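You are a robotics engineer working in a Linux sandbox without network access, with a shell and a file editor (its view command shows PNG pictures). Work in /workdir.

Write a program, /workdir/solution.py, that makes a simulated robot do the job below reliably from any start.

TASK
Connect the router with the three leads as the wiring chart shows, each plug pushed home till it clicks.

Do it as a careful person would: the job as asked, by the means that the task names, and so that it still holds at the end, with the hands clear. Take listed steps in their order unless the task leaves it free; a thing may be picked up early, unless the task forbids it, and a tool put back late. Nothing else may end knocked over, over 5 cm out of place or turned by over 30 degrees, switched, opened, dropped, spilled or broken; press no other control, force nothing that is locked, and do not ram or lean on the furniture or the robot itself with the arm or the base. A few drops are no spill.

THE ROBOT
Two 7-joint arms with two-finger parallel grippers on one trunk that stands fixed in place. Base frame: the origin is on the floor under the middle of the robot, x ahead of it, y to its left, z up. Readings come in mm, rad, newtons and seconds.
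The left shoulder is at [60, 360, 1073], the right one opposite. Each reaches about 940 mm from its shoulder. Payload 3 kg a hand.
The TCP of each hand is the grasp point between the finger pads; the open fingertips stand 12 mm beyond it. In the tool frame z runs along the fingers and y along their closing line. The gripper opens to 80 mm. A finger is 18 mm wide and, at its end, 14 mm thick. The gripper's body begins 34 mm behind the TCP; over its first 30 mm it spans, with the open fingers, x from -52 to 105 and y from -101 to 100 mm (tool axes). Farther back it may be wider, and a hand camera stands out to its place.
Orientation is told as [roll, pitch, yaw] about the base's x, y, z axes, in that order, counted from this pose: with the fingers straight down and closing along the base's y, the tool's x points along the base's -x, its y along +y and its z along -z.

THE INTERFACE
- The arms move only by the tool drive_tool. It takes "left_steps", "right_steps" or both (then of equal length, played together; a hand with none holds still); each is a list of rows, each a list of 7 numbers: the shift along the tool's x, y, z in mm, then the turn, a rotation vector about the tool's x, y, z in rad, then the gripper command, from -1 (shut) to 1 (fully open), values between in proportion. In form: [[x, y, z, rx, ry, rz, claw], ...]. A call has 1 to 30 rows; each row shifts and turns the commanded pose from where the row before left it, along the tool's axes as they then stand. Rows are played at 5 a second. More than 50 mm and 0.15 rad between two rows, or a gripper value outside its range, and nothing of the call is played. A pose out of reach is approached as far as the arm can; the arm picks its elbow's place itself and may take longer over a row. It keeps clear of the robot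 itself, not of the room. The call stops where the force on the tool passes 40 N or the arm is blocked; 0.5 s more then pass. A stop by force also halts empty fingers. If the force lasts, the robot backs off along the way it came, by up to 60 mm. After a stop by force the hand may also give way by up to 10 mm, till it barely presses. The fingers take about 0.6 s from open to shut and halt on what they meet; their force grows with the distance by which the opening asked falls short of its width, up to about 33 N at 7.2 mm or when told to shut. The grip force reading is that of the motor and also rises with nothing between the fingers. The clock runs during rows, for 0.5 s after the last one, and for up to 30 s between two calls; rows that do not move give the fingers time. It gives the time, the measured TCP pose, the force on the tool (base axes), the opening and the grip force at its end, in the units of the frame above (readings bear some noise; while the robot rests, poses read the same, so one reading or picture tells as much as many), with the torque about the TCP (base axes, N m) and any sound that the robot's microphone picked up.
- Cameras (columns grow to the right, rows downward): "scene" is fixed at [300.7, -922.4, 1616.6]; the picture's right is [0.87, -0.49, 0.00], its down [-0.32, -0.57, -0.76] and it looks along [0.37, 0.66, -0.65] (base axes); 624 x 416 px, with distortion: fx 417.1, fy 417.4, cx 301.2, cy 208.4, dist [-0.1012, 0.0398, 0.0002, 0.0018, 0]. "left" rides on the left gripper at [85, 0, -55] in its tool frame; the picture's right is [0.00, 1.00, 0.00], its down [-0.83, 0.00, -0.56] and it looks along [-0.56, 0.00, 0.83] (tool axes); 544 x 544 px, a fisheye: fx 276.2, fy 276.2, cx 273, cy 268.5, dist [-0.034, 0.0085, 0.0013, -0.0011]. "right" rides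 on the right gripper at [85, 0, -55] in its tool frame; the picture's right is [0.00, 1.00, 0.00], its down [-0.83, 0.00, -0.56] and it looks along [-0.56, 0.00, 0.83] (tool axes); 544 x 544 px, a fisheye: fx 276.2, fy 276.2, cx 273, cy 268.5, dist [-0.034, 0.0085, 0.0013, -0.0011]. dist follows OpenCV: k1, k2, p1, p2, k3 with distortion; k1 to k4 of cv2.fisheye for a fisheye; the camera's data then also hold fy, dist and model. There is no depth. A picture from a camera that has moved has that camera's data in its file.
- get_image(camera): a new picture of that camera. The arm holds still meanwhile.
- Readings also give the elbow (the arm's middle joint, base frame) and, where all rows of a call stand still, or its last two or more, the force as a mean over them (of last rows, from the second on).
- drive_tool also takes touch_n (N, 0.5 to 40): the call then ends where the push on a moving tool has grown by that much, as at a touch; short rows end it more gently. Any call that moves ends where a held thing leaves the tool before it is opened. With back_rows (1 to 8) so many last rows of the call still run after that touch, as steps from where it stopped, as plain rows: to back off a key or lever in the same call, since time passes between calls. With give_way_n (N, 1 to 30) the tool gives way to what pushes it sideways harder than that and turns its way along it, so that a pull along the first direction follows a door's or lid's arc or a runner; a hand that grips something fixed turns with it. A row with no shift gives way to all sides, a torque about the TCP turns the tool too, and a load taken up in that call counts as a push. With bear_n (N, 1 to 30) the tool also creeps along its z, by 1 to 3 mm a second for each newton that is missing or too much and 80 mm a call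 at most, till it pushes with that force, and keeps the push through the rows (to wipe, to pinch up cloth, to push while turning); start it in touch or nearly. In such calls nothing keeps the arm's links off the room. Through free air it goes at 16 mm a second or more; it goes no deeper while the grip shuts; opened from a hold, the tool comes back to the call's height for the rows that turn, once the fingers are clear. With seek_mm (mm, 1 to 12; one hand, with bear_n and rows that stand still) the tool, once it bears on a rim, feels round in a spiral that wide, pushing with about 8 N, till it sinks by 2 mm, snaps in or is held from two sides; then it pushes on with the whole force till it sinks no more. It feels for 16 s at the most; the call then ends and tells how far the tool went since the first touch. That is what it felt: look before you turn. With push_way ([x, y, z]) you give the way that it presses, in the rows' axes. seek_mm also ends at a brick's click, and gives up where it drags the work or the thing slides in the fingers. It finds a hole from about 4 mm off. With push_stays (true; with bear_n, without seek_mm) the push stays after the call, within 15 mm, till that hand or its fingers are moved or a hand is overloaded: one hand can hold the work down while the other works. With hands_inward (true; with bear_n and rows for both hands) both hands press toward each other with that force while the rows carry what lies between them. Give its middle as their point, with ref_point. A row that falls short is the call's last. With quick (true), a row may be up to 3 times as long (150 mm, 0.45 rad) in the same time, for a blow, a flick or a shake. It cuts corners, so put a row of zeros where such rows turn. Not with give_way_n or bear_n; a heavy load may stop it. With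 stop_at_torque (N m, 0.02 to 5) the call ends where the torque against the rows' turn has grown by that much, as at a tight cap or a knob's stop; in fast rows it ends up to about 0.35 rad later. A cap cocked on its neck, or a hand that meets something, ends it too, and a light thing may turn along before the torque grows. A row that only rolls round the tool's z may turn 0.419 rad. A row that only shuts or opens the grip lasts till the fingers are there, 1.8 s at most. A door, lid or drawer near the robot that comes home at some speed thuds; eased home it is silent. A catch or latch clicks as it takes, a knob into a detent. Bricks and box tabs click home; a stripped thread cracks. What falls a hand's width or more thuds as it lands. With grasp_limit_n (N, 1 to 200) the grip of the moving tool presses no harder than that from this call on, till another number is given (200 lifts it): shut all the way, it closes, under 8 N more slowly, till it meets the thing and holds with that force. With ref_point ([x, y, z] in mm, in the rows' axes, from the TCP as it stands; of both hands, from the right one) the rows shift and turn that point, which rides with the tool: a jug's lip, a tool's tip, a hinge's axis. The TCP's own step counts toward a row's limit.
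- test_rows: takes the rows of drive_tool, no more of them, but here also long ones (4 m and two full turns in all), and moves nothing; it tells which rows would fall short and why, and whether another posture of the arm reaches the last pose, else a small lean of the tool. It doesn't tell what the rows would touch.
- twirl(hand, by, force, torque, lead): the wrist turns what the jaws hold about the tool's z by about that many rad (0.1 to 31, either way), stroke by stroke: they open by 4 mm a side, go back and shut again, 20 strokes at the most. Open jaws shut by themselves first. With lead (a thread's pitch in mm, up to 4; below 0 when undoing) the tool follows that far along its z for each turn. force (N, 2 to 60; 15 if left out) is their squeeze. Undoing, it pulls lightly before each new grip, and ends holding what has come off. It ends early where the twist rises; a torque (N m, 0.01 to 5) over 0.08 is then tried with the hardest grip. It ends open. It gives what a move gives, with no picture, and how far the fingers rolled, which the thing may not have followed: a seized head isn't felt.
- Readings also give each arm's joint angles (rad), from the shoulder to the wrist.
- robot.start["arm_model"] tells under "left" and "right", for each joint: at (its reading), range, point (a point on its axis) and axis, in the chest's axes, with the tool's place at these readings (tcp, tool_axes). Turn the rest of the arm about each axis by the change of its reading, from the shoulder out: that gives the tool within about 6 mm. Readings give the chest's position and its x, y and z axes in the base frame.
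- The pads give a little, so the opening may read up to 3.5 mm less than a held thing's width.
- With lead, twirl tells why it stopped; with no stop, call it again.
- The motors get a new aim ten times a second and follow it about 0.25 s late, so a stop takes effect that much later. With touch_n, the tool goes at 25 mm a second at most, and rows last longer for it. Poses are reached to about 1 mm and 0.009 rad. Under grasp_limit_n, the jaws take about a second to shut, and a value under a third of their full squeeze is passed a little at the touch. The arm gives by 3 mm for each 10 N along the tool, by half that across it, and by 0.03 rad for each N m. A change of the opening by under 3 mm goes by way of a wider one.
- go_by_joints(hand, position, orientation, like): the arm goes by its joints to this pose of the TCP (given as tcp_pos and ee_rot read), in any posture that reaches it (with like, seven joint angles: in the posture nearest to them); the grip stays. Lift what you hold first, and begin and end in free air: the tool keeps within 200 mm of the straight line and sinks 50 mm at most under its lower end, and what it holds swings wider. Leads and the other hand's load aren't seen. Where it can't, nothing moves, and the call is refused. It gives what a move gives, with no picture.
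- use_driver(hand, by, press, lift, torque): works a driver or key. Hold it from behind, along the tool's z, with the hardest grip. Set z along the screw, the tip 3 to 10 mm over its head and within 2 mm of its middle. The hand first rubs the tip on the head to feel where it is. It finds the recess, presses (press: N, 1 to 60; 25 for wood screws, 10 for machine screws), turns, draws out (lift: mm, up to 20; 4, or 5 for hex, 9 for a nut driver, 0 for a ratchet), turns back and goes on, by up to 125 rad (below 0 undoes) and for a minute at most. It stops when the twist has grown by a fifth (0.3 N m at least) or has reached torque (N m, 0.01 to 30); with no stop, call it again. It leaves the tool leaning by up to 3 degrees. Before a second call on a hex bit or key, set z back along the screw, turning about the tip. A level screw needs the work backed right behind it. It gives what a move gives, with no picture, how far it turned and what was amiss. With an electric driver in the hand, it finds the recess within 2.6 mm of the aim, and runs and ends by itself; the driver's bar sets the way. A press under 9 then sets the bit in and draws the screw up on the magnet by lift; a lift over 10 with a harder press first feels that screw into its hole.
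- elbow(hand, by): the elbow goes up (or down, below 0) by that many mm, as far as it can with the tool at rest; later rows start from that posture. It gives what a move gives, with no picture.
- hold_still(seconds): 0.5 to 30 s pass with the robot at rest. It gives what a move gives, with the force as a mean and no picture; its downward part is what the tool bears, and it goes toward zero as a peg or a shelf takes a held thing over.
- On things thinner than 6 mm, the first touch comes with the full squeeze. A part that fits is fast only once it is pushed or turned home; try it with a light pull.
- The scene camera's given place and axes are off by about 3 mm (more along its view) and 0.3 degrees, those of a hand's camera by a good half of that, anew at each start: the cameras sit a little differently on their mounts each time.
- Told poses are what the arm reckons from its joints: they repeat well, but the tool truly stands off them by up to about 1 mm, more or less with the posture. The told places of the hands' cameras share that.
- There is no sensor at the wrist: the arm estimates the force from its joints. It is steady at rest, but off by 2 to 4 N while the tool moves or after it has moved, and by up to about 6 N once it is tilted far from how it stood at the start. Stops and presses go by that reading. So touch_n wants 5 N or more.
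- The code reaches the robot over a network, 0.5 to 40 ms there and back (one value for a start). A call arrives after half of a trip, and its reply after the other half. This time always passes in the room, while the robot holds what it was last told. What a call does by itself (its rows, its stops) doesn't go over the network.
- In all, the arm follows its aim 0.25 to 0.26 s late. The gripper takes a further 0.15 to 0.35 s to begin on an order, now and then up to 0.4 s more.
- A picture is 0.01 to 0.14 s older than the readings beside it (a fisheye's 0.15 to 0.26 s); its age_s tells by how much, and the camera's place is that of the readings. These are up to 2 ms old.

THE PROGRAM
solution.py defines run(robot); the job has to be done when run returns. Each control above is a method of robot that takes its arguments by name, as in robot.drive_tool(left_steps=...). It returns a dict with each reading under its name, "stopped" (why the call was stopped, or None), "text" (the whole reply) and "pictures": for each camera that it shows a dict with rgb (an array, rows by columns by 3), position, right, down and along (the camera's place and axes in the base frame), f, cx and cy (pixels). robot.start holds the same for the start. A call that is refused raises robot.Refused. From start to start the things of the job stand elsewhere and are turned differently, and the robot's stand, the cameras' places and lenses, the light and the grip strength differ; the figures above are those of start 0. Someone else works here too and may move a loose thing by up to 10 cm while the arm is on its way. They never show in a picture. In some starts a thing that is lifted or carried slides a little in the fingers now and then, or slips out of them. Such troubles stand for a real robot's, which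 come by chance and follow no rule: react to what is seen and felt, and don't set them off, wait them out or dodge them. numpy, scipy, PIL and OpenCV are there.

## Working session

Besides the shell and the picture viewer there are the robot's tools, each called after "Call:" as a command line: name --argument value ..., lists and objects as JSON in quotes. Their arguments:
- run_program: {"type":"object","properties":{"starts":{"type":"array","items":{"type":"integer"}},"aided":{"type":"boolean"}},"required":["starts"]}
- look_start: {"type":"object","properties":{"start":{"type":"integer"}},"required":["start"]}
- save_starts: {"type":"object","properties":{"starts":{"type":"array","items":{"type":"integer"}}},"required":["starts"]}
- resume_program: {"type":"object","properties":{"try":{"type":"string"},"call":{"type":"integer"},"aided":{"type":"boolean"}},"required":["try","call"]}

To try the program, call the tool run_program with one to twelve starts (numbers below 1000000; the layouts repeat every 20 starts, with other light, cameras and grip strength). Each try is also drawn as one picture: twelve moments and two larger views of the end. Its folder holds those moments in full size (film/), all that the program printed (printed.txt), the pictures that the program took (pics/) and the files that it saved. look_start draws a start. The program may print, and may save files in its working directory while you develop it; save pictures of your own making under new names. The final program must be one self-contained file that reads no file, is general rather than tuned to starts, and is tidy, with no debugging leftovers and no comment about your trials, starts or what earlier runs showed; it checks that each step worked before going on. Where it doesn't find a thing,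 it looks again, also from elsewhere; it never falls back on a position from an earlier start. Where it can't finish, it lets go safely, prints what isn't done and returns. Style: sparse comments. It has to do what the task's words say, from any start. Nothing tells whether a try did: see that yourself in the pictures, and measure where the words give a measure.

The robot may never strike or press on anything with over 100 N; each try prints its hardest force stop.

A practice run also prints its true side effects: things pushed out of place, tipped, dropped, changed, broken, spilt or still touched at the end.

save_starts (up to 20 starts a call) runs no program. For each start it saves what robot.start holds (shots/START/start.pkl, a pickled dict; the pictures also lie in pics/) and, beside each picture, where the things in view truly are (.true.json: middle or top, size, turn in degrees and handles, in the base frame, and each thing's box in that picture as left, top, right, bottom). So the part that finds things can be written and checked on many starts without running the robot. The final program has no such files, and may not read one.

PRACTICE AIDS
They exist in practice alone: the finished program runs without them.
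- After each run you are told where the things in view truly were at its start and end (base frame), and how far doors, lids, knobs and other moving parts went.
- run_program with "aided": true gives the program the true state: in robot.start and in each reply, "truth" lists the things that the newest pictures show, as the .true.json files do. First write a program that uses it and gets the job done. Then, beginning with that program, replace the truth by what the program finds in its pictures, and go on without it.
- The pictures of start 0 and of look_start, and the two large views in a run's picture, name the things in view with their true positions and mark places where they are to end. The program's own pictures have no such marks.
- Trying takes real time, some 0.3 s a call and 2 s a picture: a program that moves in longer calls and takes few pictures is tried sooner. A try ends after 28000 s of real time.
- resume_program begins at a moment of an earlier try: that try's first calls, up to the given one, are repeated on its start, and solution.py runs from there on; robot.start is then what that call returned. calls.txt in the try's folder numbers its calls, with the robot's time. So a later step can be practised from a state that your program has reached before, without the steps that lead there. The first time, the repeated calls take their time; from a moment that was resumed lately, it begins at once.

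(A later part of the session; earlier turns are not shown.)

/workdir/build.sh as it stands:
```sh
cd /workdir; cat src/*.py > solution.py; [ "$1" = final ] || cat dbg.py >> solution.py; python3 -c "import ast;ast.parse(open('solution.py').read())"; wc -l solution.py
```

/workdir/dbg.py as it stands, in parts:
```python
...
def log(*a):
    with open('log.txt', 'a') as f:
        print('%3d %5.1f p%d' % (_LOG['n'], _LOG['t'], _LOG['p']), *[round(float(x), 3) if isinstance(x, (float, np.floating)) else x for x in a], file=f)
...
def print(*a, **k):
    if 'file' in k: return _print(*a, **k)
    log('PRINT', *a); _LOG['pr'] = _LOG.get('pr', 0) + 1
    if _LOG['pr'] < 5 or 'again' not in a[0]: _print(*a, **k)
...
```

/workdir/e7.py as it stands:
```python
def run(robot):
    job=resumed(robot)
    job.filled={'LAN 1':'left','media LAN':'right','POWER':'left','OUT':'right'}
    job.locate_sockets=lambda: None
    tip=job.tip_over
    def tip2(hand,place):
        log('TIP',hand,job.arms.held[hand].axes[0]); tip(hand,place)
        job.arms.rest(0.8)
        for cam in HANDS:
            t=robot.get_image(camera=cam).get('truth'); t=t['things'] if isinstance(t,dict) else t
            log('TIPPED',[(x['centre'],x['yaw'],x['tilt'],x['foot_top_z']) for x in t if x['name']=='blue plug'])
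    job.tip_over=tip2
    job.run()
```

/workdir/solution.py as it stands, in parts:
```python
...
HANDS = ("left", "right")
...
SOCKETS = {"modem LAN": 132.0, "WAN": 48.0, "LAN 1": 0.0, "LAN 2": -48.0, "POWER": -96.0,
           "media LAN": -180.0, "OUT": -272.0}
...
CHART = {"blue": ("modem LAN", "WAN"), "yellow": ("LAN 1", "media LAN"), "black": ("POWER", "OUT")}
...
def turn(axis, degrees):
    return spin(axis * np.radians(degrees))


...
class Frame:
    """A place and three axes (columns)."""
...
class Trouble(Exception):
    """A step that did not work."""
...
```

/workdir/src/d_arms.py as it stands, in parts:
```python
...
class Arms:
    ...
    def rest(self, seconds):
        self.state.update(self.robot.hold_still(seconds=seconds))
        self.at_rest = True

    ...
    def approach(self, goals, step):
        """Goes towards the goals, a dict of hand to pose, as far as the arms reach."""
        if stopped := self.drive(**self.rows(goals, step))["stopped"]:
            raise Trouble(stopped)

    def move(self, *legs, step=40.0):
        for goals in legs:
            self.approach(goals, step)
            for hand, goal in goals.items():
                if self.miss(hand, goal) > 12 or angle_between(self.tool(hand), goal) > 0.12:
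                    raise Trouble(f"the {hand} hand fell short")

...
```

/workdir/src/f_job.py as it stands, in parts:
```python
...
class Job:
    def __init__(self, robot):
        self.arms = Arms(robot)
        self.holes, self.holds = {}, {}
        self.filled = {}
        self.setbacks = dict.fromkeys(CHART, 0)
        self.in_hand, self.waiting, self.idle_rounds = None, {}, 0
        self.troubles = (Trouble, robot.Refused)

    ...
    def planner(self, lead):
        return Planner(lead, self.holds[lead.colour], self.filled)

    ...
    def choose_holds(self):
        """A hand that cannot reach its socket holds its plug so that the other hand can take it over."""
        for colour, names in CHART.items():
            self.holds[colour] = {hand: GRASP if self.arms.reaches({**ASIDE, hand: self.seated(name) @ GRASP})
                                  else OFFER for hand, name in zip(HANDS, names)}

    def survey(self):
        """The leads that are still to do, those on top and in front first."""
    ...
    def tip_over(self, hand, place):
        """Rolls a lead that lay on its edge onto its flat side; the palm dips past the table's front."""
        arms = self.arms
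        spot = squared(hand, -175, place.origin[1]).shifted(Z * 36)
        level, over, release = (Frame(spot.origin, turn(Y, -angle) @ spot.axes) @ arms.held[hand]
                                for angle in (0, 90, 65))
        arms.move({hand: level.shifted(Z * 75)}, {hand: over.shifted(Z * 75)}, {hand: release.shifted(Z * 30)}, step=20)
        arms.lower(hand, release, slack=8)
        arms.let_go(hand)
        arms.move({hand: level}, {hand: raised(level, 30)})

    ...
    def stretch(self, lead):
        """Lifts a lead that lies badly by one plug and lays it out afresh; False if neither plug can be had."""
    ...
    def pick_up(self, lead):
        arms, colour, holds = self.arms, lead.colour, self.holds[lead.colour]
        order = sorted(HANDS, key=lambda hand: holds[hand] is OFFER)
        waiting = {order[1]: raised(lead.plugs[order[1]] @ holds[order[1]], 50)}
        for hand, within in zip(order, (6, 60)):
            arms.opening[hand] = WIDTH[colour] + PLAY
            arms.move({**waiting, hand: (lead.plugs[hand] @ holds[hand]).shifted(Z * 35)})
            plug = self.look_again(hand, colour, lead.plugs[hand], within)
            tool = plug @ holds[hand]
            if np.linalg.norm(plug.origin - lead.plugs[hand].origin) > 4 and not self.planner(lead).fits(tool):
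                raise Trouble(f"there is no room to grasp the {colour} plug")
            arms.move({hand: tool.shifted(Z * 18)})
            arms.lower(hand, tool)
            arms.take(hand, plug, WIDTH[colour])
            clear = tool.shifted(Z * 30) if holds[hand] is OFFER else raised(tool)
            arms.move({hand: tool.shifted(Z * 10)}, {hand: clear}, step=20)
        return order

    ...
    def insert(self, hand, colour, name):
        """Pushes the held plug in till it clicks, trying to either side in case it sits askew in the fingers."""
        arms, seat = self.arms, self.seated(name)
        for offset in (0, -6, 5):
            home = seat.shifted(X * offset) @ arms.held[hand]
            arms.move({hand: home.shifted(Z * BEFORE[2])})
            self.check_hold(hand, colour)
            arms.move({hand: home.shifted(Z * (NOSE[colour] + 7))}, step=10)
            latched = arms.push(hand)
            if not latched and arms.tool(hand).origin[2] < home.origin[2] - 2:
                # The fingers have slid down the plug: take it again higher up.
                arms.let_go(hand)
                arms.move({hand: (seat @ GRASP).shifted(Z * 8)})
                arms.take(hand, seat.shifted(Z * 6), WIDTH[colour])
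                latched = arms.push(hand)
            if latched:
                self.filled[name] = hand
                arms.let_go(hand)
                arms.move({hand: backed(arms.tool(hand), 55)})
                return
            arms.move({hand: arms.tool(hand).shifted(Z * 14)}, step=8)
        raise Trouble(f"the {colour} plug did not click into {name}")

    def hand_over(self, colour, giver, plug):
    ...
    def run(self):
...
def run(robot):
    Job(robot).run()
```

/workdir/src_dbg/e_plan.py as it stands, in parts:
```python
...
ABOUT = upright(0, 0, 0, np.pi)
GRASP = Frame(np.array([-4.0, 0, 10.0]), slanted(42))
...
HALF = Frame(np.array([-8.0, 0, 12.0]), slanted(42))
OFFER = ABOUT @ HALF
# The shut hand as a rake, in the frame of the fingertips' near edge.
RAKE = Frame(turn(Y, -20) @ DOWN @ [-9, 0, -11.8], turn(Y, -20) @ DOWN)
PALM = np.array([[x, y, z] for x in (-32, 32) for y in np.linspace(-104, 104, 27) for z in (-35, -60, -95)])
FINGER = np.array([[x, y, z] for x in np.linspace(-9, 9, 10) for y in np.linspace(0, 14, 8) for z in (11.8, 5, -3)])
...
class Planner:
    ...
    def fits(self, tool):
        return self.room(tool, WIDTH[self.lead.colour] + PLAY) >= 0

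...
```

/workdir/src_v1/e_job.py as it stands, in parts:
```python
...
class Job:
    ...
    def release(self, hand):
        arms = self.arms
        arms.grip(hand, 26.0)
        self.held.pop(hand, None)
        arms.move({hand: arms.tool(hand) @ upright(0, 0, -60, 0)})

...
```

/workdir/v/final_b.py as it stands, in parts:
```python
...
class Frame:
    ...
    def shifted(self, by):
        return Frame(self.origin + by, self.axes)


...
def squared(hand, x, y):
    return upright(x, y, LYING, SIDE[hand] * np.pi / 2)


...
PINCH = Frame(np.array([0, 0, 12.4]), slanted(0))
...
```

```bash
cd /workdir && python3 - <<'E'
def sub(p,*pairs):
    s=open(p).read()
    for old,new in pairs:
        assert s.count(old)==1,old
        s=s.replace(old,new)
    open(p,'w').write(s)
sub('src/e_plan.py',('''OFFER = ABOUT @ HALF
''','''OFFER = ABOUT @ HALF
# A lying plug whose bent cable lifts its nose, in the frame of one that lies flat.
NOSE_UP = Frame(np.array([0, 0, 4.0]), turn(Y, -14))
'''))
sub('src/f_job.py',
('''        self.setbacks = dict.fromkeys(CHART, 0)
''','''        self.setbacks, self.misses = dict.fromkeys(CHART, 0), dict.fromkeys(SOCKETS, 0)
'''),
('''            tool = plug @ holds[hand]
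            if np.linalg.norm(plug.origin - lead.plugs[hand].origin) > 4 and not self.planner(lead).fits(tool):
                raise Trouble(f"there is no room to grasp the {colour} plug")
''','''            shift = np.linalg.norm(plug.origin - lead.plugs[hand].origin)
            if shift > 4 and not self.planner(lead).fits(plug @ holds[hand]):
                raise Trouble(f"there is no room to grasp the {colour} plug")
            misses = self.misses[CHART[colour][HANDS.index(hand)]]
            if misses and misses % 2 == 0 and holds[hand] is GRASP:
                plug = plug @ NOSE_UP
            tool = plug @ holds[hand]
'''),
('''        raise Trouble(f"the {colour} plug did not click into {name}")
''','''        self.misses[name] += 1
        raise Trouble(f"the {colour} plug did not click into {name}")
'''))
E
sh build.sh final; awk 'length>120' solution.py | wc -l; sh mkexp.sh 030_start132 e7.py
```

```text
1019 solution.py
0
```

Call:
resume_program --try "runs/033_start132" --call 354 --aided true

```text
start 132: the program ran to its end; ended at 880 s after 228 calls; force stops 0; side effects: none; picture: runs/036_start132/film.png
truly, at the start (base frame, mm): blue lead middle [717.0, 12.0, 803.0]; blue plug middle [717.0, 204.0, 806.0], turned 0.0 degrees; blue plug middle [718.0, -181.0, 806.0], turned -180.0 degrees; yellow lead middle [656.0, -15.0, 803.0]; yellow plug middle [671.0, 177.0, 806.0], turned -4.0 degrees; yellow plug middle [640.0, -207.0, 806.0], turned 175.0 degrees; black lead middle [611.0, -114.0, 803.0]; black plug middle [594.0, 76.0, 806.0], turned 5.0 degrees; black plug middle [627.0, -304.0, 806.0], turned -175.0 degrees
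truly, at the end (base frame, mm): blue lead middle [747.0, 129.0, 952.0]; blue plug middle [783.0, 86.0, 858.0], turned -90.0 degrees; blue plug middle [783.0, 169.0, 859.0], turned -91.0 degrees; yellow lead middle [789.0, -62.0, 955.0]; yellow plug middle [784.0, 37.0, 859.0], turned 89.0 degrees; yellow plug middle [783.0, -143.0, 859.0], turned 90.0 degrees; black lead middle [790.0, -155.0, 955.0]; black plug middle [783.0, -58.0, 860.0], turned 90.0 degrees; black plug middle [783.0, -235.0, 860.0], turned 90.0 degrees; remote control middle [720.0, -400.0, 809.0], turned 160.0 degrees; folded blue t-shirt middle [652.0, 509.0, 771.0], turned -89.0 degrees
truly, parts that move: top sideboard drawer slides from 0 (shut) to 308 (open) mm: 0 at the start, 0 to 0 on the way, 0 at the end; left sideboard door turns from 0 (shut) to 108 (open) degrees: 0 at the start, 0 to 0 on the way, 0 at the end; yellow spray button slides from 0 (shut) to 5 (open) mm: -0 at the start, -0 to -0 on the way, -0 at the end
Trying again: the blue plug did not click into modem LAN
Trying again: the plug slipped out of the right hand
Trying again: there is no room to grasp the blue plug
Trying again: the blue plug did not click into modem LAN
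```

```bash
cd /workdir && cp v/final_b.py solution.py; cat > sm.py <<'E'
import re,sys
for l in open(sys.argv[1]+'/log.txt'):
    if '.truth' in l:
        m=[m.group() for m in re.finditer(r'blu\[(\d+), (-?\d+), (\d+)\]y-?\d+t(\d+)',l) if 885<int(m[3])<915 and int(m[4])<45]
        if m: print(l[:10],*m)
    elif 'snap' in l: print(l[:10],'SNAP')
    elif 'PRINT' in l or 'TIP' in l or 'thud' in l or 'limit' in l: print(l[:150].rstrip())
E
d=$(ls -d runs/*_start132 | tail -1); echo $d; python3 sm.py $d | head -50
```

```text
runs/036_start132
 41 556.1  blu[779, 168, 900]y-92t15
 47 577.5  blu[773, 169, 900]y-91t16
 53 599.4  blu[783, 170, 899]y-90t16
 56 609.0 p10 PRINT Trying again: the blue plug did not click into modem LAN
 60 614.6 p10 PRINT Trying again: the plug slipped out of the right hand
 87 651.3 p15 PRINT Trying again: there is no room to grasp the blue plug
155 743.7  blu[779, 169, 900]y-89t16
161 765.1  blu[773, 169, 899]y-90t17
167 786.7  blu[783, 169, 899]y-89t17
170 795.4 p30 PRINT Trying again: the blue plug did not click into modem LAN
174 801.3 p30 PRINT Trying again: the plug slipped out of the right hand
210 849.9  blu[782, 171, 899]y-91t5
212 855.3  SNAP
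219 866.1  blu[783, 87, 898]y-90t2
221 871.9  SNAP
```

```bash
cd /workdir && grep -E "^ (5[6-9]|60) " runs/036_start132/log.txt | cut -c1-170; sh mkexp.sh 030_start132 e7.py
```

```text
 56 609.0 p10    .drive  l [782.2, 169.6, 884.3] w14.3 F[-3.4, 0.3, -2.7]  
 56 609.0 p10 PRINT Trying again: the blue plug did not click into modem LAN
 57 610.4 p10    .drive  l [782.9, 169.3, 912.9] w14.3 F[-2.3, -1.4, -3.0]  
 58 611.3 p10    .drive  l [712.5, 169.6, 926.3] w14.3 F[-2.6, -0.1, -1.2]  
 59 613.3 p10    .drive  l [666.7, 180.2, 888.9] w14.3 F[-2.0, 0.4, -0.6] r [617.3, -110.5, 863.6] w0.0 F[-0.3, 1.0, -0.1] STOP stopped in row 7 (right hand): the held th
 60 614.6 p10    .drive  r [617.3, -112.1, 863.7] w26.0 F[0.1, -0.5, 1.0]  
 60 614.6 p10 PRINT Trying again: the plug slipped out of the right hand
```

Call:
resume_program --try "runs/032_start132" --call 361 --aided true

```text
start 132: the program ran to its end; ended at 926 s after 258 calls; force stops 0; side effects: none; picture: runs/037_start132/film.png
truly, at the start (base frame, mm): blue lead middle [717.0, 12.0, 803.0]; blue plug middle [717.0, 204.0, 806.0], turned 0.0 degrees; blue plug middle [718.0, -181.0, 806.0], turned -180.0 degrees; yellow lead middle [656.0, -15.0, 803.0]; yellow plug middle [671.0, 177.0, 806.0], turned -4.0 degrees; yellow plug middle [640.0, -207.0, 806.0], turned 175.0 degrees; black lead middle [611.0, -114.0, 803.0]; black plug middle [594.0, 76.0, 806.0], turned 5.0 degrees; black plug middle [627.0, -304.0, 806.0], turned -175.0 degrees
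truly, at the end (base frame, mm): blue lead middle [745.0, 128.0, 951.0]; blue plug middle [783.0, 86.0, 859.0], turned -90.0 degrees; blue plug middle [783.0, 169.0, 859.0], turned -88.0 degrees; yellow lead middle [789.0, -62.0, 955.0]; yellow plug middle [784.0, 37.0, 859.0], turned 89.0 degrees; yellow plug middle [783.0, -142.0, 859.0], turned 90.0 degrees; black lead middle [790.0, -155.0, 955.0]; black plug middle [783.0, -58.0, 860.0], turned 90.0 degrees; black plug middle [783.0, -235.0, 860.0], turned 90.0 degrees; remote control middle [720.0, -400.0, 809.0], turned 160.0 degrees; folded blue t-shirt middle [652.0, 509.0, 771.0], turned -89.0 degrees; folded blue t-shirt middle [655.0, 513.0, 750.0], turned -91.0 degrees
truly, parts that move: yellow spray button slides from 0 (shut) to 5 (open) mm: -0 at the start, -0 to -0 on the way, -0 at the end; top sideboard drawer slides from 0 (shut) to 308 (open) mm: 0 at the start, 0 to 0 on the way, 0 at the end; left sideboard door turns from 0 (shut) to 108 (open) degrees: 0 at the start, 0 to 0 on the way, 0 at the end
Trying again: the left hand did not get the plug squarely
Trying again: the left hand did not get the plug squarely
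Trying again: the right hand fell short
Trying again: the left hand did not get the plug squarely
```

```bash
cd /workdir && cp v/final_b.py solution.py; d=$(ls -d runs/*_start132 | tail -1); echo $d; python3 sm.py $d | head -40;  grep -v "\.truth\|\.hold_" $d/log.txt | grep -m1 -A7 "TIP " | cut -c1-160
```

```text
runs/037_start132
 28 528.4 p6 PRINT Trying again: the left hand did not get the plug squarely
 42 549.2 p9 PRINT Trying again: the left hand did not get the plug squarely
 60 577.7 p13 TIP right [1. 0. 0.]
 62 584.8 p13 PRINT Trying again: the right hand fell short
 84 617.7 p17 PRINT Trying again: the left hand did not get the plug squarely
102 645.8 p21 TIP left [ 1.  0. -0.]
111 662.4 p22 TIPPED [([623.0, -160.0, 808.0], -25.0, 97, [799.0, 818.0]), ([615.0, 208.0, 813.0], -177.0, 109, [797.0, 829.0])]
112 662.4 p23 TIPPED [([623.0, -160.0, 808.0], -25.0, 97, [799.0, 818.0]), ([615.0, 208.0, 813.0], -177.0, 109, [797.0, 829.0])]
136 693.4  blu[779, 170, 898]y-90t19
142 714.9  blu[773, 169, 899]y-90t19
148 736.3  blu[784, 169, 898]y-90t19
151 749.3 p30 PRINT Trying again: the blue plug did not click into modem LAN
188 798.6  blu[780, 169, 899]y-89t15
194 821.4  blu[774, 170, 899]y-90t13
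200 842.7  blu[785, 169, 900]y-90t13
203 848.4 p37 PRINT Trying again: the blue plug did not click into modem LAN
240 897.6  blu[783, 171, 900]y-87t5
242 902.7  SNAP
249 912.7  blu[784, 86, 898]y-90t3
251 918.2  SNAP
 60 577.7 p13 TIP right [1. 0. 0.]
 61 579.7 p13    .drive  r [606.8, -271.9, 929.9] w12.2 F[0.4, 1.5, 0.9]  
 62 584.8 p13    .drive  r [598.2, -271.8, 920.2] w12.2 F[2.5, -0.3, 0.6]  
 62 584.8 p13 SHORT right hand out of reach, approached as far as the arm can: row 10 (row 10: joint 5 at its end (1 is at the shoulder); short by 1.0 mm and 0.
 62 584.8 p13 PRINT Trying again: the right hand fell short
 63 587.7 p13    .drive  l [603.6, 437.2, 1016.5] w80.1 F[1.0, 0.6, -1.0]  
 64 590.2 p13    .drive  r [618.9, -301.8, 844.1] w12.2 F[0.2, -1.3, -0.6]  
 65 593.8 p13    .drive  l [673.6, 170.0, 975.1] w80.1 F[1.7, -1.5, -0.7]  
```

```bash
cd /workdir && python3 - <<'E'
p='src/f_job.py'; s=open(p).read()
old='''        arms.move({hand: level.shifted(Z * 75)}, {hand: over.shifted(Z * 75)}, {hand: release.shifted(Z * 30)}, step=20)
'''
new='''        arms.move({hand: level.shifted(Z * 75)}, step=20)
        arms.approach({hand: over.shifted(Z * 75)}, step=20)
        arms.move({hand: release.shifted(Z * 30)}, step=20)
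'''
assert s.count(old)==1
open(p,'w').write(s.replace(old,new))
s=open('e7.py').read().replace("    job.run()","    job.choose_holds(); lead=job.survey()[0]; job.stretch(lead)")
open('e9.py','w').write(s)
E
sh mkexp.sh 030_start132 e9.py
```

```text
(no output)
```

Call:
resume_program --try "runs/032_start132" --call 361 --aided true

```text
start 132: the program ran to its end; ended at 538 s after 31 calls; force stops 0; side effects: none; picture: runs/038_start132/film.png
truly, at the start (base frame, mm): blue lead middle [717.0, 12.0, 803.0]; blue plug middle [717.0, 204.0, 806.0], turned 0.0 degrees; blue plug middle [718.0, -181.0, 806.0], turned -180.0 degrees; yellow lead middle [656.0, -15.0, 803.0]; yellow plug middle [671.0, 177.0, 806.0], turned -4.0 degrees; yellow plug middle [640.0, -207.0, 806.0], turned 175.0 degrees; black lead middle [611.0, -114.0, 803.0]; black plug middle [594.0, 76.0, 806.0], turned 5.0 degrees; black plug middle [627.0, -304.0, 806.0], turned -175.0 degrees
truly, at the end (base frame, mm): blue lead middle [658.0, 24.0, 804.0]; blue plug middle [679.0, -165.0, 808.0], turned -6.0 degrees; blue plug middle [616.0, 206.0, 813.0], turned -180.0 degrees; yellow lead middle [789.0, -62.0, 955.0]; yellow plug middle [784.0, 37.0, 859.0], turned 89.0 degrees; yellow plug middle [783.0, -142.0, 859.0], turned 90.0 degrees; black lead middle [790.0, -155.0, 955.0]; black plug middle [783.0, -58.0, 860.0], turned 90.0 degrees; black plug middle [783.0, -235.0, 860.0], turned 90.0 degrees; remote control middle [720.0, -400.0, 809.0], turned 160.0 degrees; folded blue t-shirt middle [652.0, 509.0, 771.0], turned -89.0 degrees; folded blue t-shirt middle [655.0, 513.0, 750.0], turned -91.0 degrees; wiring chart middle [884.0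, -555.0, 933.0], turned -90.0 degrees; top sideboard drawer middle [712.0, -450.0, 630.0], slid to 0.0 (shut 0.0, open 308.0)
truly, parts that move: top sideboard drawer slides from 0 (shut) to 308 (open) mm: 0 at the start, 0 to 0 on the way, 0 at the end; yellow spray button slides from 0 (shut) to 5 (open) mm: -0 at the start, -0 to -0 on the way, -0 at the end
```

```bash
cd /workdir && sh build.sh final && cp solution.py v/final_c.py; d=$(ls -d runs/*_start132 | tail -1); echo $d; grep -v "\.truth\|\.hold_" $d/log.txt | grep -m1 -A11 "TIP " | cut -c1-160; awk 'length>120' solution.py | wc -l
```

```text
1021 solution.py
runs/038_start132
 21 521.0 p4 TIP left [ 1. -0. -0.]
 22 523.2 p4    .drive  l [607.5, 198.0, 928.8] w12.2 F[1.0, -1.0, -1.1]  
 23 526.5 p4    .drive  l [596.3, 197.3, 917.6] w12.2 F[-5.0, 1.7, -1.6]  
 24 528.0 p4    .drive  l [597.4, 197.5, 877.2] w12.2 F[-2.9, 1.2, -2.1]  
 25 530.5 p4    .drive {'touch_n': 10} l [597.2, 198.2, 847.1] w12.2 F[-2.7, 0.5, -2.1]  
 26 531.9 p4    .drive  l [597.2, 198.2, 847.1] w26.3 F[-2.0, 1.2, -0.9]  
 27 535.3 p4    .drive  l [608.6, 197.2, 854.3] w26.3 F[0.9, -1.3, -1.0]  
 28 536.2 p4    .drive  l [606.7, 187.0, 909.6] w26.3 F[1.2, -2.0, -1.5]  
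 30 537.6 p5 TIPPED [([679.0, -165.0, 808.0], -6.0, 97, [799.0, 818.0]), ([616.0, 206.0, 813.0], -180.0, 108, [797.0, 828.0])]
 31 537.6 p6 TIPPED [([679.0, -165.0, 808.0], -6.0, 97, [799.0, 818.0]), ([616.0, 206.0, 813.0], -180.0, 108, [797.0, 828.0])]
0
```

```bash
cd /workdir && cat > e10.py <<'E'
def run(robot):
    job=resumed(robot); arms=job.arms
    arms.held['right']=PINCH
    job.tip_over('right',squared('right',-164,-310)); arms.rest(0.8)
    t=robot.get_image(camera='left').get('truth'); t=t['things'] if isinstance(t,dict) else t
    log('TIPPED',[(x['centre'],x['yaw'],x['tilt'],x['foot_top_z']) for x in t if x['name']=='blue plug'])
E
sh mkexp.sh 030_start132 e10.py; sed -n '420,422p' runs/037_start132/calls.txt
```

```text
420 577.7 s hold_still
421 577.8 s get_image
422 579.7 s drive_tool
```

Call:
resume_program --try "runs/037_start132" --call 421 --aided true

```text
start 132: the program crashed; ended at 596 s after 6 calls; force stops 0; side effects: none; picture: runs/039_start132/film.png
truly, at the start (base frame, mm): blue lead middle [717.0, 12.0, 803.0]; blue plug middle [717.0, 204.0, 806.0], turned 0.0 degrees; blue plug middle [718.0, -181.0, 806.0], turned -180.0 degrees; yellow lead middle [656.0, -15.0, 803.0]; yellow plug middle [671.0, 177.0, 806.0], turned -4.0 degrees; yellow plug middle [640.0, -207.0, 806.0], turned 175.0 degrees; black lead middle [611.0, -114.0, 803.0]; black plug middle [594.0, 76.0, 806.0], turned 5.0 degrees; black plug middle [627.0, -304.0, 806.0], turned -175.0 degrees
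truly, at the end (base frame, mm): blue lead middle [626.0, -93.0, 807.0]; blue plug middle [624.0, -283.0, 809.0], turned -81.0 degrees; blue plug middle [623.0, 95.0, 809.0], turned 72.0 degrees; yellow lead middle [789.0, -62.0, 955.0]; yellow plug middle [784.0, 37.0, 859.0], turned 89.0 degrees; yellow plug middle [783.0, -142.0, 859.0], turned 90.0 degrees; black lead middle [790.0, -155.0, 955.0]; black plug middle [783.0, -58.0, 860.0], turned 90.0 degrees; black plug middle [783.0, -235.0, 860.0], turned 90.0 degrees; remote control middle [720.0, -400.0, 809.0], turned 160.0 degrees; top sideboard drawer middle [712.0, -450.0, 630.0], slid to 0.0 (shut 0.0, open 308.0); wiring chart middle [884.0, -555.0, 933.0], turned -90.0 degrees; folded blue t-shirt middle [652.0, 509.0, 771.0], turned -89.0 degrees; folded blue t-shirt middle [655.0, 513.0, 750.0], turned -91.0 degrees; blue pot lid middle [680.0, -700.0, 831.0], turned 90.0 degrees; blue-lidded travel pot middle [680.0, -700.0, 817.0], turned 90.0 degrees
truly, parts that move: top sideboard drawer slides from 0 (shut) to 308 (open) mm: 0 at the start, 0 to 0 on the way, 0 at the end; left sideboard door turns from 0 (shut) to 108 (open) degrees: 0 at the start, 0 to 0 on the way, 0 at the end; yellow spray button slides from 0 (shut) to 5 (open) mm: -0 at the start, -0 to -0 on the way, -0 at the end
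Traceback (most recent call last):
  File "solution.py", line 1071, in run
    _run(_Spy(robot))
    ~~~~^^^^^^^^^^^^^
  File "solution.py", line 1036, in run
    job.tip_over('right',squared('right',-164,-310)); arms.rest(0.8)
    ~~~~~~~~~~~~^^^^^^^^^^^^^^^^^^^^^^^^^^^^^^^^^^^^
  File "solution.py", line 755, in tip_over
    arms.move({hand: level}, {hand: raised(level, 30)})
    ~~~~~~~~~^^^^^^^^^^^^^^^^^^^^^^^^^^^^^^^^^^^^^^^^^^
  File "solution.py", line 466, in move
    raise Trouble(f"the {hand} hand fell short")
<run_path>.Trouble: the right hand fell short
```

```bash
cd /workdir && sh build.sh final && cmp solution.py v/final_c.py && echo final-c-in-place; d=$(ls -d runs/*_start132 | tail -1); echo $d; grep -v "\.truth\|\.hold_" $d/log.txt | cut -c1-200
```

```text
1021 solution.py
final-c-in-place
runs/039_start132
  1 579.3 p0    .drive  r [608.1, -271.6, 929.6] w12.2 F[-0.2, 1.0, 1.9]  
  2 586.6 p0    .drive  r [596.0, -271.0, 919.4] w12.2 F[2.6, 0.0, -0.3]  
  3 587.9 p0    .drive  r [596.4, -271.2, 889.5] w12.2 F[2.8, -0.6, 0.6]  
  3 587.9 p0 SHORT right hand out of reach, approached as far as the arm can: row 3 (row 3: joint 5 at its end (1 is at the shoulder); short by 12.0 mm and 0.122 rad)
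  4 590.9 p0    .drive {'touch_n': 10} r [596.8, -271.0, 848.4] w12.2 F[2.0, -0.1, -0.2]  
  5 593.0 p0    .drive  r [596.9, -270.8, 848.5] w26.3 F[2.0, -0.2, 0.2]  
  6 595.7 p0    .drive  r [603.7, -273.1, 851.3] w26.3 F[1.5, 0.2, 0.3]  
  6 595.7 p0 SHORT right hand out of reach, approached as far as the arm can: row 6 (row 6: the arm can't take that pose from this posture; short by 1.0 mm and 0.105 rad)
```

Call:
run_program --starts '[140,141,142,143,144,145,146,147,148,149]'

```text
start 140: the program ran to its end; ended at 761 s after 488 calls; force stops 0; side effects: none; picture: runs/040_start140/film.png
truly, at the start (base frame, mm): blue lead middle [694.0, -12.0, 803.0]; blue plug middle [697.0, 180.0, 806.0], turned -1.0 degrees; blue plug middle [692.0, -205.0, 806.0], turned 179.0 degrees; yellow lead middle [598.0, 0.0, 803.0]; yellow plug middle [603.0, 193.0, 806.0], turned -1.0 degrees; yellow plug middle [593.0, -192.0, 806.0], turned 179.0 degrees; black lead middle [621.0, -153.0, 803.0]; black plug middle [632.0, 38.0, 806.0], turned -3.0 degrees; black plug middle [610.0, -343.0, 806.0], turned 177.0 degrees; remote control middle [720.0, -400.0, 809.0], turned 160.0 degrees
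truly, at the end (base frame, mm): blue lead middle [787.0, 119.0, 962.0]; blue plug middle [783.0, 169.0, 859.0], turned 90.0 degrees; blue plug middle [783.0, 86.0, 858.0], turned 90.0 degrees; yellow lead middle [573.0, -7.0, 801.0]; yellow plug middle [611.0, 175.0, 813.0], turned -23.0 degrees; yellow plug middle [557.0, -173.0, 743.0], turned 165.0 degrees; black lead middle [787.0, -154.0, 955.0]; black plug middle [783.0, -58.0, 860.0], turned 89.0 degrees; black plug middle [783.0, -235.0, 860.0], turned 90.0 degrees; remote control middle [720.0, -400.0, 809.0], turned 160.0 degrees; wiring chart middle [884.0, -555.0, 933.0], turned -90.0 degrees; top sideboard drawer middle [712.0, -450.0, 630.0], slid to 0.0 (shut 0.0, open 308.0); blue pot lid middle [680.0, -700.0, 831.0], turned 90.0 degrees; blue-lidded travel pot middle [680.0, -700.0, 817.0], turned 90.0 degrees
truly, parts that move: top sideboard drawer slides from 0 (shut) to 308 (open) mm: 0 at the start, 0 to 0 on the way, 0 at the end; left sideboard door turns from 0 (shut) to 108 (open) degrees: 0 at the start, 0 to 0 on the way, 0 at the end; middle sideboard drawer slides from 0 (shut) to 308 (open) mm: 0 at the start, 0 to 0 on the way, 0 at the end
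Trying again: the yellow plug did not click into LAN 1
Trying again: the yellow plug did not click into LAN 1
Trying again: the left hand did not get the plug squarely
Trying again: the left hand did not get the plug squarely
Trying again: the left hand did not get the plug squarely
Trying again: the left hand did not get the plug squarely
Trying again: the left hand did not get the plug squarely
Trying again: the left hand did not get the plug squarely
Trying again: the left hand did not get the plug squarely
Trying again: the left hand did not get the plug squarely
Trying again: the yellow plug is not where it was seen
Not done: the yellow lead from LAN 1 to media LAN

start 141: the program ran to its end; ended at 248 s after 189 calls; force stops 0; side effects: none; picture: runs/040_start141/film.png
truly, at the start (base frame, mm): blue lead middle [658.0, 3.0, 804.0]; blue plug middle [601.0, 185.0, 806.0], turned 12.0 degrees; blue plug middle [708.0, -181.0, 806.0], turned -171.0 degrees; yellow lead middle [654.0, -3.0, 803.0]; yellow plug middle [667.0, 188.0, 806.0], turned -7.0 degrees; yellow plug middle [666.0, -195.0, 806.0], turned -172.0 degrees; black lead middle [611.0, -84.0, 803.0]; black plug middle [631.0, 101.0, 807.0], turned -17.0 degrees; black plug middle [646.0, -270.0, 806.0], turned -161.0 degrees; remote control middle [720.0, -400.0, 809.0], turned 160.0 degrees
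truly, at the end (base frame, mm): blue lead middle [788.0, 118.0, 962.0]; blue plug middle [783.0, 169.0, 859.0], turned 90.0 degrees; blue plug middle [783.0, 86.0, 858.0], turned 90.0 degrees; yellow lead middle [785.0, -60.0, 954.0]; yellow plug middle [783.0, 38.0, 859.0], turned 90.0 degrees; yellow plug middle [783.0, -143.0, 859.0], turned 91.0 degrees; black lead middle [788.0, -154.0, 955.0]; black plug middle [783.0, -58.0, 860.0], turned 90.0 degrees; black plug middle [783.0, -235.0, 860.0], turned 90.0 degrees; remote control middle [720.0, -400.0, 809.0], turned 160.0 degrees; folded blue t-shirt middle [652.0, 508.0, 771.0], turned -89.0 degrees
truly, parts that move: top sideboard drawer slides from 0 (shut) to 308 (open) mm: 0 at the start, 0 to 0 on the way, 0 at the end; yellow spray button slides from 0 (shut) to 5 (open) mm: -0 at the start, -0 to -0 on the way, -0 at the end; left sideboard door turns from 0 (shut) to 108 (open) degrees: 0 at the start, 0 to 0 on the way, 0 at the end

start 142: the program ran to its end; ended at 222 s after 165 calls; force stops 0; side effects: none; picture: runs/040_start142/film.png
truly, at the start (base frame, mm): blue lead middle [708.0, -26.0, 803.0]; blue plug middle [719.0, 166.0, 806.0], turned -3.0 degrees; blue plug middle [697.0, -218.0, 806.0], turned 177.0 degrees; yellow lead middle [646.0, -1.0, 803.0]; yellow plug middle [633.0, 191.0, 806.0], turned 4.0 degrees; yellow plug middle [659.0, -193.0, 806.0], turned -176.0 degrees; black lead middle [605.0, -146.0, 803.0]; black plug middle [606.0, 45.0, 806.0], turned 0.0 degrees; black plug middle [604.0, -337.0, 806.0], turned 180.0 degrees; remote control middle [720.0, -400.0, 809.0], turned 160.0 degrees
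truly, at the end (base frame, mm): blue lead middle [785.0, 119.0, 962.0]; blue plug middle [783.0, 169.0, 858.0], turned 90.0 degrees; blue plug middle [783.0, 86.0, 859.0], turned 90.0 degrees; yellow lead middle [786.0, -59.0, 955.0]; yellow plug middle [783.0, 38.0, 859.0], turned 89.0 degrees; yellow plug middle [783.0, -143.0, 859.0], turned 89.0 degrees; black lead middle [790.0, -154.0, 955.0]; black plug middle [783.0, -58.0, 860.0], turned 90.0 degrees; black plug middle [784.0, -235.0, 861.0], turned 90.0 degrees; remote control middle [720.0, -400.0, 809.0], turned 160.0 degrees; folded blue t-shirt middle [652.0, 508.0, 771.0], turned -89.0 degrees
truly, parts that move: top sideboard drawer slides from 0 (shut) to 308 (open) mm: 0 at the start, 0 to 0 on the way, 0 at the end; left sideboard door turns from 0 (shut) to 108 (open) degrees: 0 at the start, 0 to 0 on the way, 0 at the end; middle sideboard drawer slides from 0 (shut) to 308 (open) mm: 0 at the start, 0 to 0 on the way, 0 at the end; yellow spray button slides from 0 (shut) to 5 (open) mm: -0 at the start, -0 to -0 on the way, -0 at the end

start 143: the program ran to its end; ended at 307 s after 228 calls; force stops 0; side effects: none; picture: runs/040_start143/film.png
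truly, at the start (base frame, mm): blue lead middle [712.0, 65.0, 803.0]; blue plug middle [717.0, 257.0, 806.0], turned -2.0 degrees; blue plug middle [706.0, -127.0, 806.0], turned 178.0 degrees; yellow lead middle [651.0, 34.0, 803.0]; yellow plug middle [647.0, 227.0, 806.0], turned 1.0 degrees; yellow plug middle [655.0, -158.0, 806.0], turned -179.0 degrees; black lead middle [619.0, -56.0, 803.0]; black plug middle [624.0, 135.0, 806.0], turned -1.0 degrees; black plug middle [615.0, -247.0, 806.0], turned 179.0 degrees; remote control middle [720.0, -350.0, 809.0], turned 160.0 degrees; folded blue t-shirt middle [652.0, 559.0, 771.0], turned -89.0 degrees
truly, at the end (base frame, mm): blue lead middle [787.0, 169.0, 962.0]; blue plug middle [783.0, 219.0, 859.0], turned 89.0 degrees; blue plug middle [783.0, 136.0, 858.0], turned 90.0 degrees; yellow lead middle [784.0, -10.0, 954.0]; yellow plug middle [783.0, 88.0, 859.0], turned 90.0 degrees; yellow plug middle [782.0, -93.0, 859.0], turned 90.0 degrees; black lead middle [787.0, -104.0, 955.0]; black plug middle [783.0, -8.0, 860.0], turned 90.0 degrees; black plug middle [783.0, -185.0, 860.0], turned 90.0 degrees; remote control middle [720.0, -350.0, 809.0], turned 160.0 degrees; folded blue t-shirt middle [652.0, 559.0, 771.0], turned -89.0 degrees; folded blue t-shirt middle [655.0, 563.0, 750.0], turned -91.0 degrees
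truly, parts that move: top sideboard drawer slides from 0 (shut) to 308 (open) mm: 0 at the start, 0 to 0 on the way, 0 at the end; yellow spray button slides from 0 (shut) to 5 (open) mm: -0 at the start, -0 to -0 on the way, -0 at the end; left sideboard door turns from 0 (shut) to 108 (open) degrees: 0 at the start, 0 to 0 on the way, 0 at the end
Trying again: the plug slipped out of the left hand

start 144: the program ran to its end; ended at 298 s after 222 calls; force stops 0; side effects: none; picture: runs/040_start144/film.png
truly, at the start (base frame, mm): blue lead middle [712.0, -2.0, 803.0]; blue plug middle [702.0, 190.0, 806.0], turned 3.0 degrees; blue plug middle [732.0, -194.0, 806.0], turned -171.0 degrees; yellow lead middle [653.0, -1.0, 803.0]; yellow plug middle [641.0, 190.0, 806.0], turned 0.0 degrees; yellow plug middle [700.0, -186.0, 806.0], turned -159.0 degrees; black lead middle [620.0, -138.0, 803.0]; black plug middle [614.0, 53.0, 806.0], turned 3.0 degrees; black plug middle [631.0, -329.0, 806.0], turned -177.0 degrees; remote control middle [720.0, -400.0, 809.0], turned 160.0 degrees; wiring chart middle [884.0, -555.0, 933.0], turned -90.0 degrees
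truly, at the end (base frame, mm): blue lead middle [786.0, 119.0, 962.0]; blue plug middle [783.0, 169.0, 858.0], turned 89.0 degrees; blue plug middle [783.0, 86.0, 859.0], turned 90.0 degrees; yellow lead middle [785.0, -60.0, 954.0]; yellow plug middle [783.0, 38.0, 859.0], turned 90.0 degrees; yellow plug middle [783.0, -143.0, 858.0], turned 90.0 degrees; black lead middle [788.0, -154.0, 955.0]; black plug middle [783.0, -58.0, 860.0], turned 90.0 degrees; black plug middle [783.0, -235.0, 860.0], turned 89.0 degrees; remote control middle [720.0, -400.0, 809.0], turned 160.0 degrees; folded blue t-shirt middle [652.0, 509.0, 771.0], turned -89.0 degrees; folded blue t-shirt middle [655.0, 513.0, 750.0], turned -91.0 degrees
truly, parts that move: top sideboard drawer slides from 0 (shut) to 308 (open) mm: 0 at the start, 0 to 0 on the way, 0 at the end; yellow spray button slides from 0 (shut) to 5 (open) mm: -0 at the start, -0 to -0 on the way, -0 at the end; left sideboard door turns from 0 (shut) to 108 (open) degrees: 0 at the start, 0 to 0 on the way, 0 at the end; middle sideboard drawer slides from 0 (shut) to 308 (open) mm: 0 at the start, 0 to 0 on the way, 0 at the end

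start 145: the program ran to its end; ended at 272 s after 205 calls; force stops 0; side effects: none; picture: runs/040_start145/film.png
truly, at the start (base frame, mm): blue lead middle [709.0, 43.0, 803.0]; blue plug middle [709.0, 236.0, 806.0], turned 0.0 degrees; blue plug middle [709.0, -149.0, 806.0], turned 180.0 degrees; yellow lead middle [655.0, 87.0, 803.0]; yellow plug middle [633.0, 278.0, 806.0], turned 6.0 degrees; yellow plug middle [676.0, -104.0, 806.0], turned -174.0 degrees; black lead middle [609.0, -17.0, 803.0]; black plug middle [599.0, 174.0, 806.0], turned 3.0 degrees; black plug middle [619.0, -207.0, 806.0], turned -177.0 degrees
truly, at the end (base frame, mm): blue lead middle [783.0, 210.0, 960.0]; blue plug middle [783.0, 269.0, 859.0], turned 89.0 degrees; blue plug middle [783.0, 186.0, 859.0], turned 89.0 degrees; yellow lead middle [786.0, 40.0, 954.0]; yellow plug middle [783.0, 138.0, 858.0], turned 89.0 degrees; yellow plug middle [783.0, -43.0, 859.0], turned 91.0 degrees; black lead middle [788.0, -55.0, 955.0]; black plug middle [783.0, 42.0, 860.0], turned 91.0 degrees; black plug middle [783.0, -135.0, 860.0], turned 91.0 degrees; remote control middle [720.0, -300.0, 809.0], turned 160.0 degrees; folded blue t-shirt middle [652.0, 608.0, 771.0], turned -89.0 degrees
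truly, parts that move: top sideboard drawer slides from 0 (shut) to 308 (open) mm: 0 at the start, 0 to 0 on the way, 0 at the end; left sideboard door turns from 0 (shut) to 108 (open) degrees: 0 at the start, 0 to 0 on the way, 0 at the end
Trying again: the blue plug has slid in the left hand
Trying again: the plug slipped out of the right hand

start 146: the program ran to its end; ended at 217 s after 165 calls; force stops 0; side effects: none; picture: runs/040_start146/film.png
truly, at the start (base frame, mm): blue lead middle [693.0, 15.0, 803.0]; blue plug middle [672.0, 207.0, 806.0], turned 6.0 degrees; blue plug middle [714.0, -176.0, 806.0], turned -174.0 degrees; yellow lead middle [641.0, -9.0, 803.0]; yellow plug middle [609.0, 181.0, 806.0], turned 9.0 degrees; yellow plug middle [672.0, -199.0, 806.0], turned -170.0 degrees; black lead middle [620.0, -109.0, 803.0]; black plug middle [582.0, 78.0, 806.0], turned 18.0 degrees; black plug middle [634.0, -299.0, 806.0], turned -178.0 degrees; remote control middle [720.0, -400.0, 809.0], turned 160.0 degrees
truly, at the end (base frame, mm): blue lead middle [785.0, 119.0, 962.0]; blue plug middle [783.0, 170.0, 858.0], turned 90.0 degrees; blue plug middle [783.0, 86.0, 859.0], turned 90.0 degrees; yellow lead middle [784.0, -60.0, 954.0]; yellow plug middle [783.0, 38.0, 859.0], turned 90.0 degrees; yellow plug middle [783.0, -143.0, 858.0], turned 90.0 degrees; black lead middle [787.0, -154.0, 955.0]; black plug middle [783.0, -58.0, 860.0], turned 90.0 degrees; black plug middle [783.0, -235.0, 860.0], turned 90.0 degrees; remote control middle [720.0, -400.0, 809.0], turned 160.0 degrees; folded blue t-shirt middle [652.0, 509.0, 771.0], turned -89.0 degrees
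truly, parts that move: top sideboard drawer slides from 0 (shut) to 308 (open) mm: 0 at the start, 0 to 0 on the way, 0 at the end; left sideboard door turns from 0 (shut) to 108 (open) degrees: 0 at the start, 0 to 0 on the way, 0 at the end; yellow spray button slides from 0 (shut) to 5 (open) mm: -0 at the start, -0 to -0 on the way, -0 at the end

start 147: the program ran to its end; ended at 227 s after 170 calls; force stops 0; side effects: none; picture: runs/040_start147/film.png
truly, at the start (base frame, mm): blue lead middle [660.0, -44.0, 803.0]; blue plug middle [654.0, 149.0, 806.0], turned 2.0 degrees; blue plug middle [666.0, -236.0, 806.0], turned -178.0 degrees; yellow lead middle [614.0, -64.0, 803.0]; yellow plug middle [597.0, 128.0, 806.0], turned 5.0 degrees; yellow plug middle [630.0, -256.0, 806.0], turned -175.0 degrees; black lead middle [569.0, -184.0, 803.0]; black plug middle [565.0, 7.0, 806.0], turned 1.0 degrees; black plug middle [573.0, -375.0, 806.0], turned -179.0 degrees; remote control middle [670.0, -450.0, 809.0], turned 160.0 degrees
truly, at the end (base frame, mm): blue lead middle [735.0, 69.0, 962.0]; blue plug middle [733.0, 119.0, 859.0], turned 91.0 degrees; blue plug middle [733.0, 36.0, 859.0], turned 90.0 degrees; yellow lead middle [735.0, -109.0, 954.0]; yellow plug middle [733.0, -12.0, 859.0], turned 89.0 degrees; yellow plug middle [733.0, -193.0, 858.0], turned 90.0 degrees; black lead middle [738.0, -204.0, 955.0]; black plug middle [733.0, -108.0, 860.0], turned 91.0 degrees; black plug middle [733.0, -285.0, 860.0], turned 89.0 degrees; remote control middle [670.0, -450.0, 809.0], turned 160.0 degrees; folded blue t-shirt middle [602.0, 458.0, 771.0], turned -89.0 degrees; folded blue t-shirt middle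 [605.0, 463.0, 750.0], turned -91.0 degrees
truly, parts that move: top sideboard drawer slides from 0 (shut) to 308 (open) mm: 0 at the start, 0 to 0 on the way, 0 at the end; left sideboard door turns from 0 (shut) to 108 (open) degrees: 0 at the start, 0 to 0 on the way, 0 at the end; middle sideboard drawer slides from 0 (shut) to 308 (open) mm: 0 at the start, 0 to 0 on the way, 0 at the end
Trying again: the right hand fell short

start 148: the program ran to its end; ended at 231 s after 176 calls; force stops 0; side effects: none; picture: runs/040_start148/film.png
truly, at the start (base frame, mm): blue lead middle [702.0, -48.0, 803.0]; blue plug middle [692.0, 144.0, 806.0], turned 3.0 degrees; blue plug middle [711.0, -240.0, 806.0], turned -177.0 degrees; yellow lead middle [652.0, -7.0, 803.0]; yellow plug middle [637.0, 185.0, 806.0], turned 4.0 degrees; yellow plug middle [666.0, -199.0, 806.0], turned -176.0 degrees; black lead middle [600.0, -18.0, 803.0]; black plug middle [605.0, 173.0, 806.0], turned -2.0 degrees; black plug middle [594.0, -209.0, 806.0], turned 178.0 degrees; remote control middle [720.0, -400.0, 809.0], turned 160.0 degrees
truly, at the end (base frame, mm): blue lead middle [786.0, 119.0, 962.0]; blue plug middle [783.0, 169.0, 858.0], turned 90.0 degrees; blue plug middle [783.0, 86.0, 859.0], turned 91.0 degrees; yellow lead middle [784.0, -60.0, 954.0]; yellow plug middle [783.0, 38.0, 859.0], turned 90.0 degrees; yellow plug middle [782.0, -143.0, 859.0], turned 91.0 degrees; black lead middle [787.0, -154.0, 955.0]; black plug middle [783.0, -58.0, 860.0], turned 90.0 degrees; black plug middle [783.0, -235.0, 860.0], turned 91.0 degrees; remote control middle [720.0, -400.0, 809.0], turned 160.0 degrees; folded blue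 t-shirt middle [652.0, 509.0, 771.0], turned -89.0 degrees
truly, parts that move: top sideboard drawer slides from 0 (shut) to 308 (open) mm: 0 at the start, 0 to 0 on the way, 0 at the end; left sideboard door turns from 0 (shut) to 108 (open) degrees: 0 at the start, 0 to 0 on the way, 0 at the end

start 149: the program ran to its end; ended at 236 s after 181 calls; force stops 0; side effects: none; picture: runs/040_start149/film.png
truly, at the start (base frame, mm): blue lead middle [660.0, -104.0, 803.0]; blue plug middle [669.0, 88.0, 806.0], turned -3.0 degrees; blue plug middle [651.0, -296.0, 806.0], turned 177.0 degrees; yellow lead middle [604.0, -73.0, 803.0]; yellow plug middle [622.0, 119.0, 806.0], turned -5.0 degrees; yellow plug middle [586.0, -264.0, 806.0], turned 175.0 degrees; black lead middle [570.0, -170.0, 803.0]; black plug middle [582.0, 20.0, 806.0], turned -4.0 degrees; black plug middle [558.0, -361.0, 806.0], turned 176.0 degrees; remote control middle [670.0, -450.0, 809.0], turned 160.0 degrees
truly, at the end (base frame, mm): blue lead middle [736.0, 69.0, 962.0]; blue plug middle [733.0, 119.0, 858.0], turned 90.0 degrees; blue plug middle [733.0, 36.0, 859.0], turned 90.0 degrees; yellow lead middle [735.0, -110.0, 954.0]; yellow plug middle [733.0, -12.0, 858.0], turned 90.0 degrees; yellow plug middle [733.0, -193.0, 858.0], turned 90.0 degrees; black lead middle [737.0, -204.0, 955.0]; black plug middle [733.0, -108.0, 860.0], turned 90.0 degrees; black plug middle [733.0, -285.0, 860.0], turned 91.0 degrees; remote control middle [670.0, -450.0, 809.0], turned 160.0 degrees; folded blue t-shirt middle [602.0, 458.0, 771.0], turned -89.0 degrees
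truly, parts that move: top sideboard drawer slides from 0 (shut) to 308 (open) mm: 0 at the start, 0 to 0 on the way, 0 at the end; yellow spray button slides from 0 (shut) to 5 (open) mm: -0 at the start, -0 to -0 on the way, -0 at the end; left sideboard door turns from 0 (shut) to 108 (open) degrees: 0 at the start, 0 to 0 on the way, 0 at the end
```

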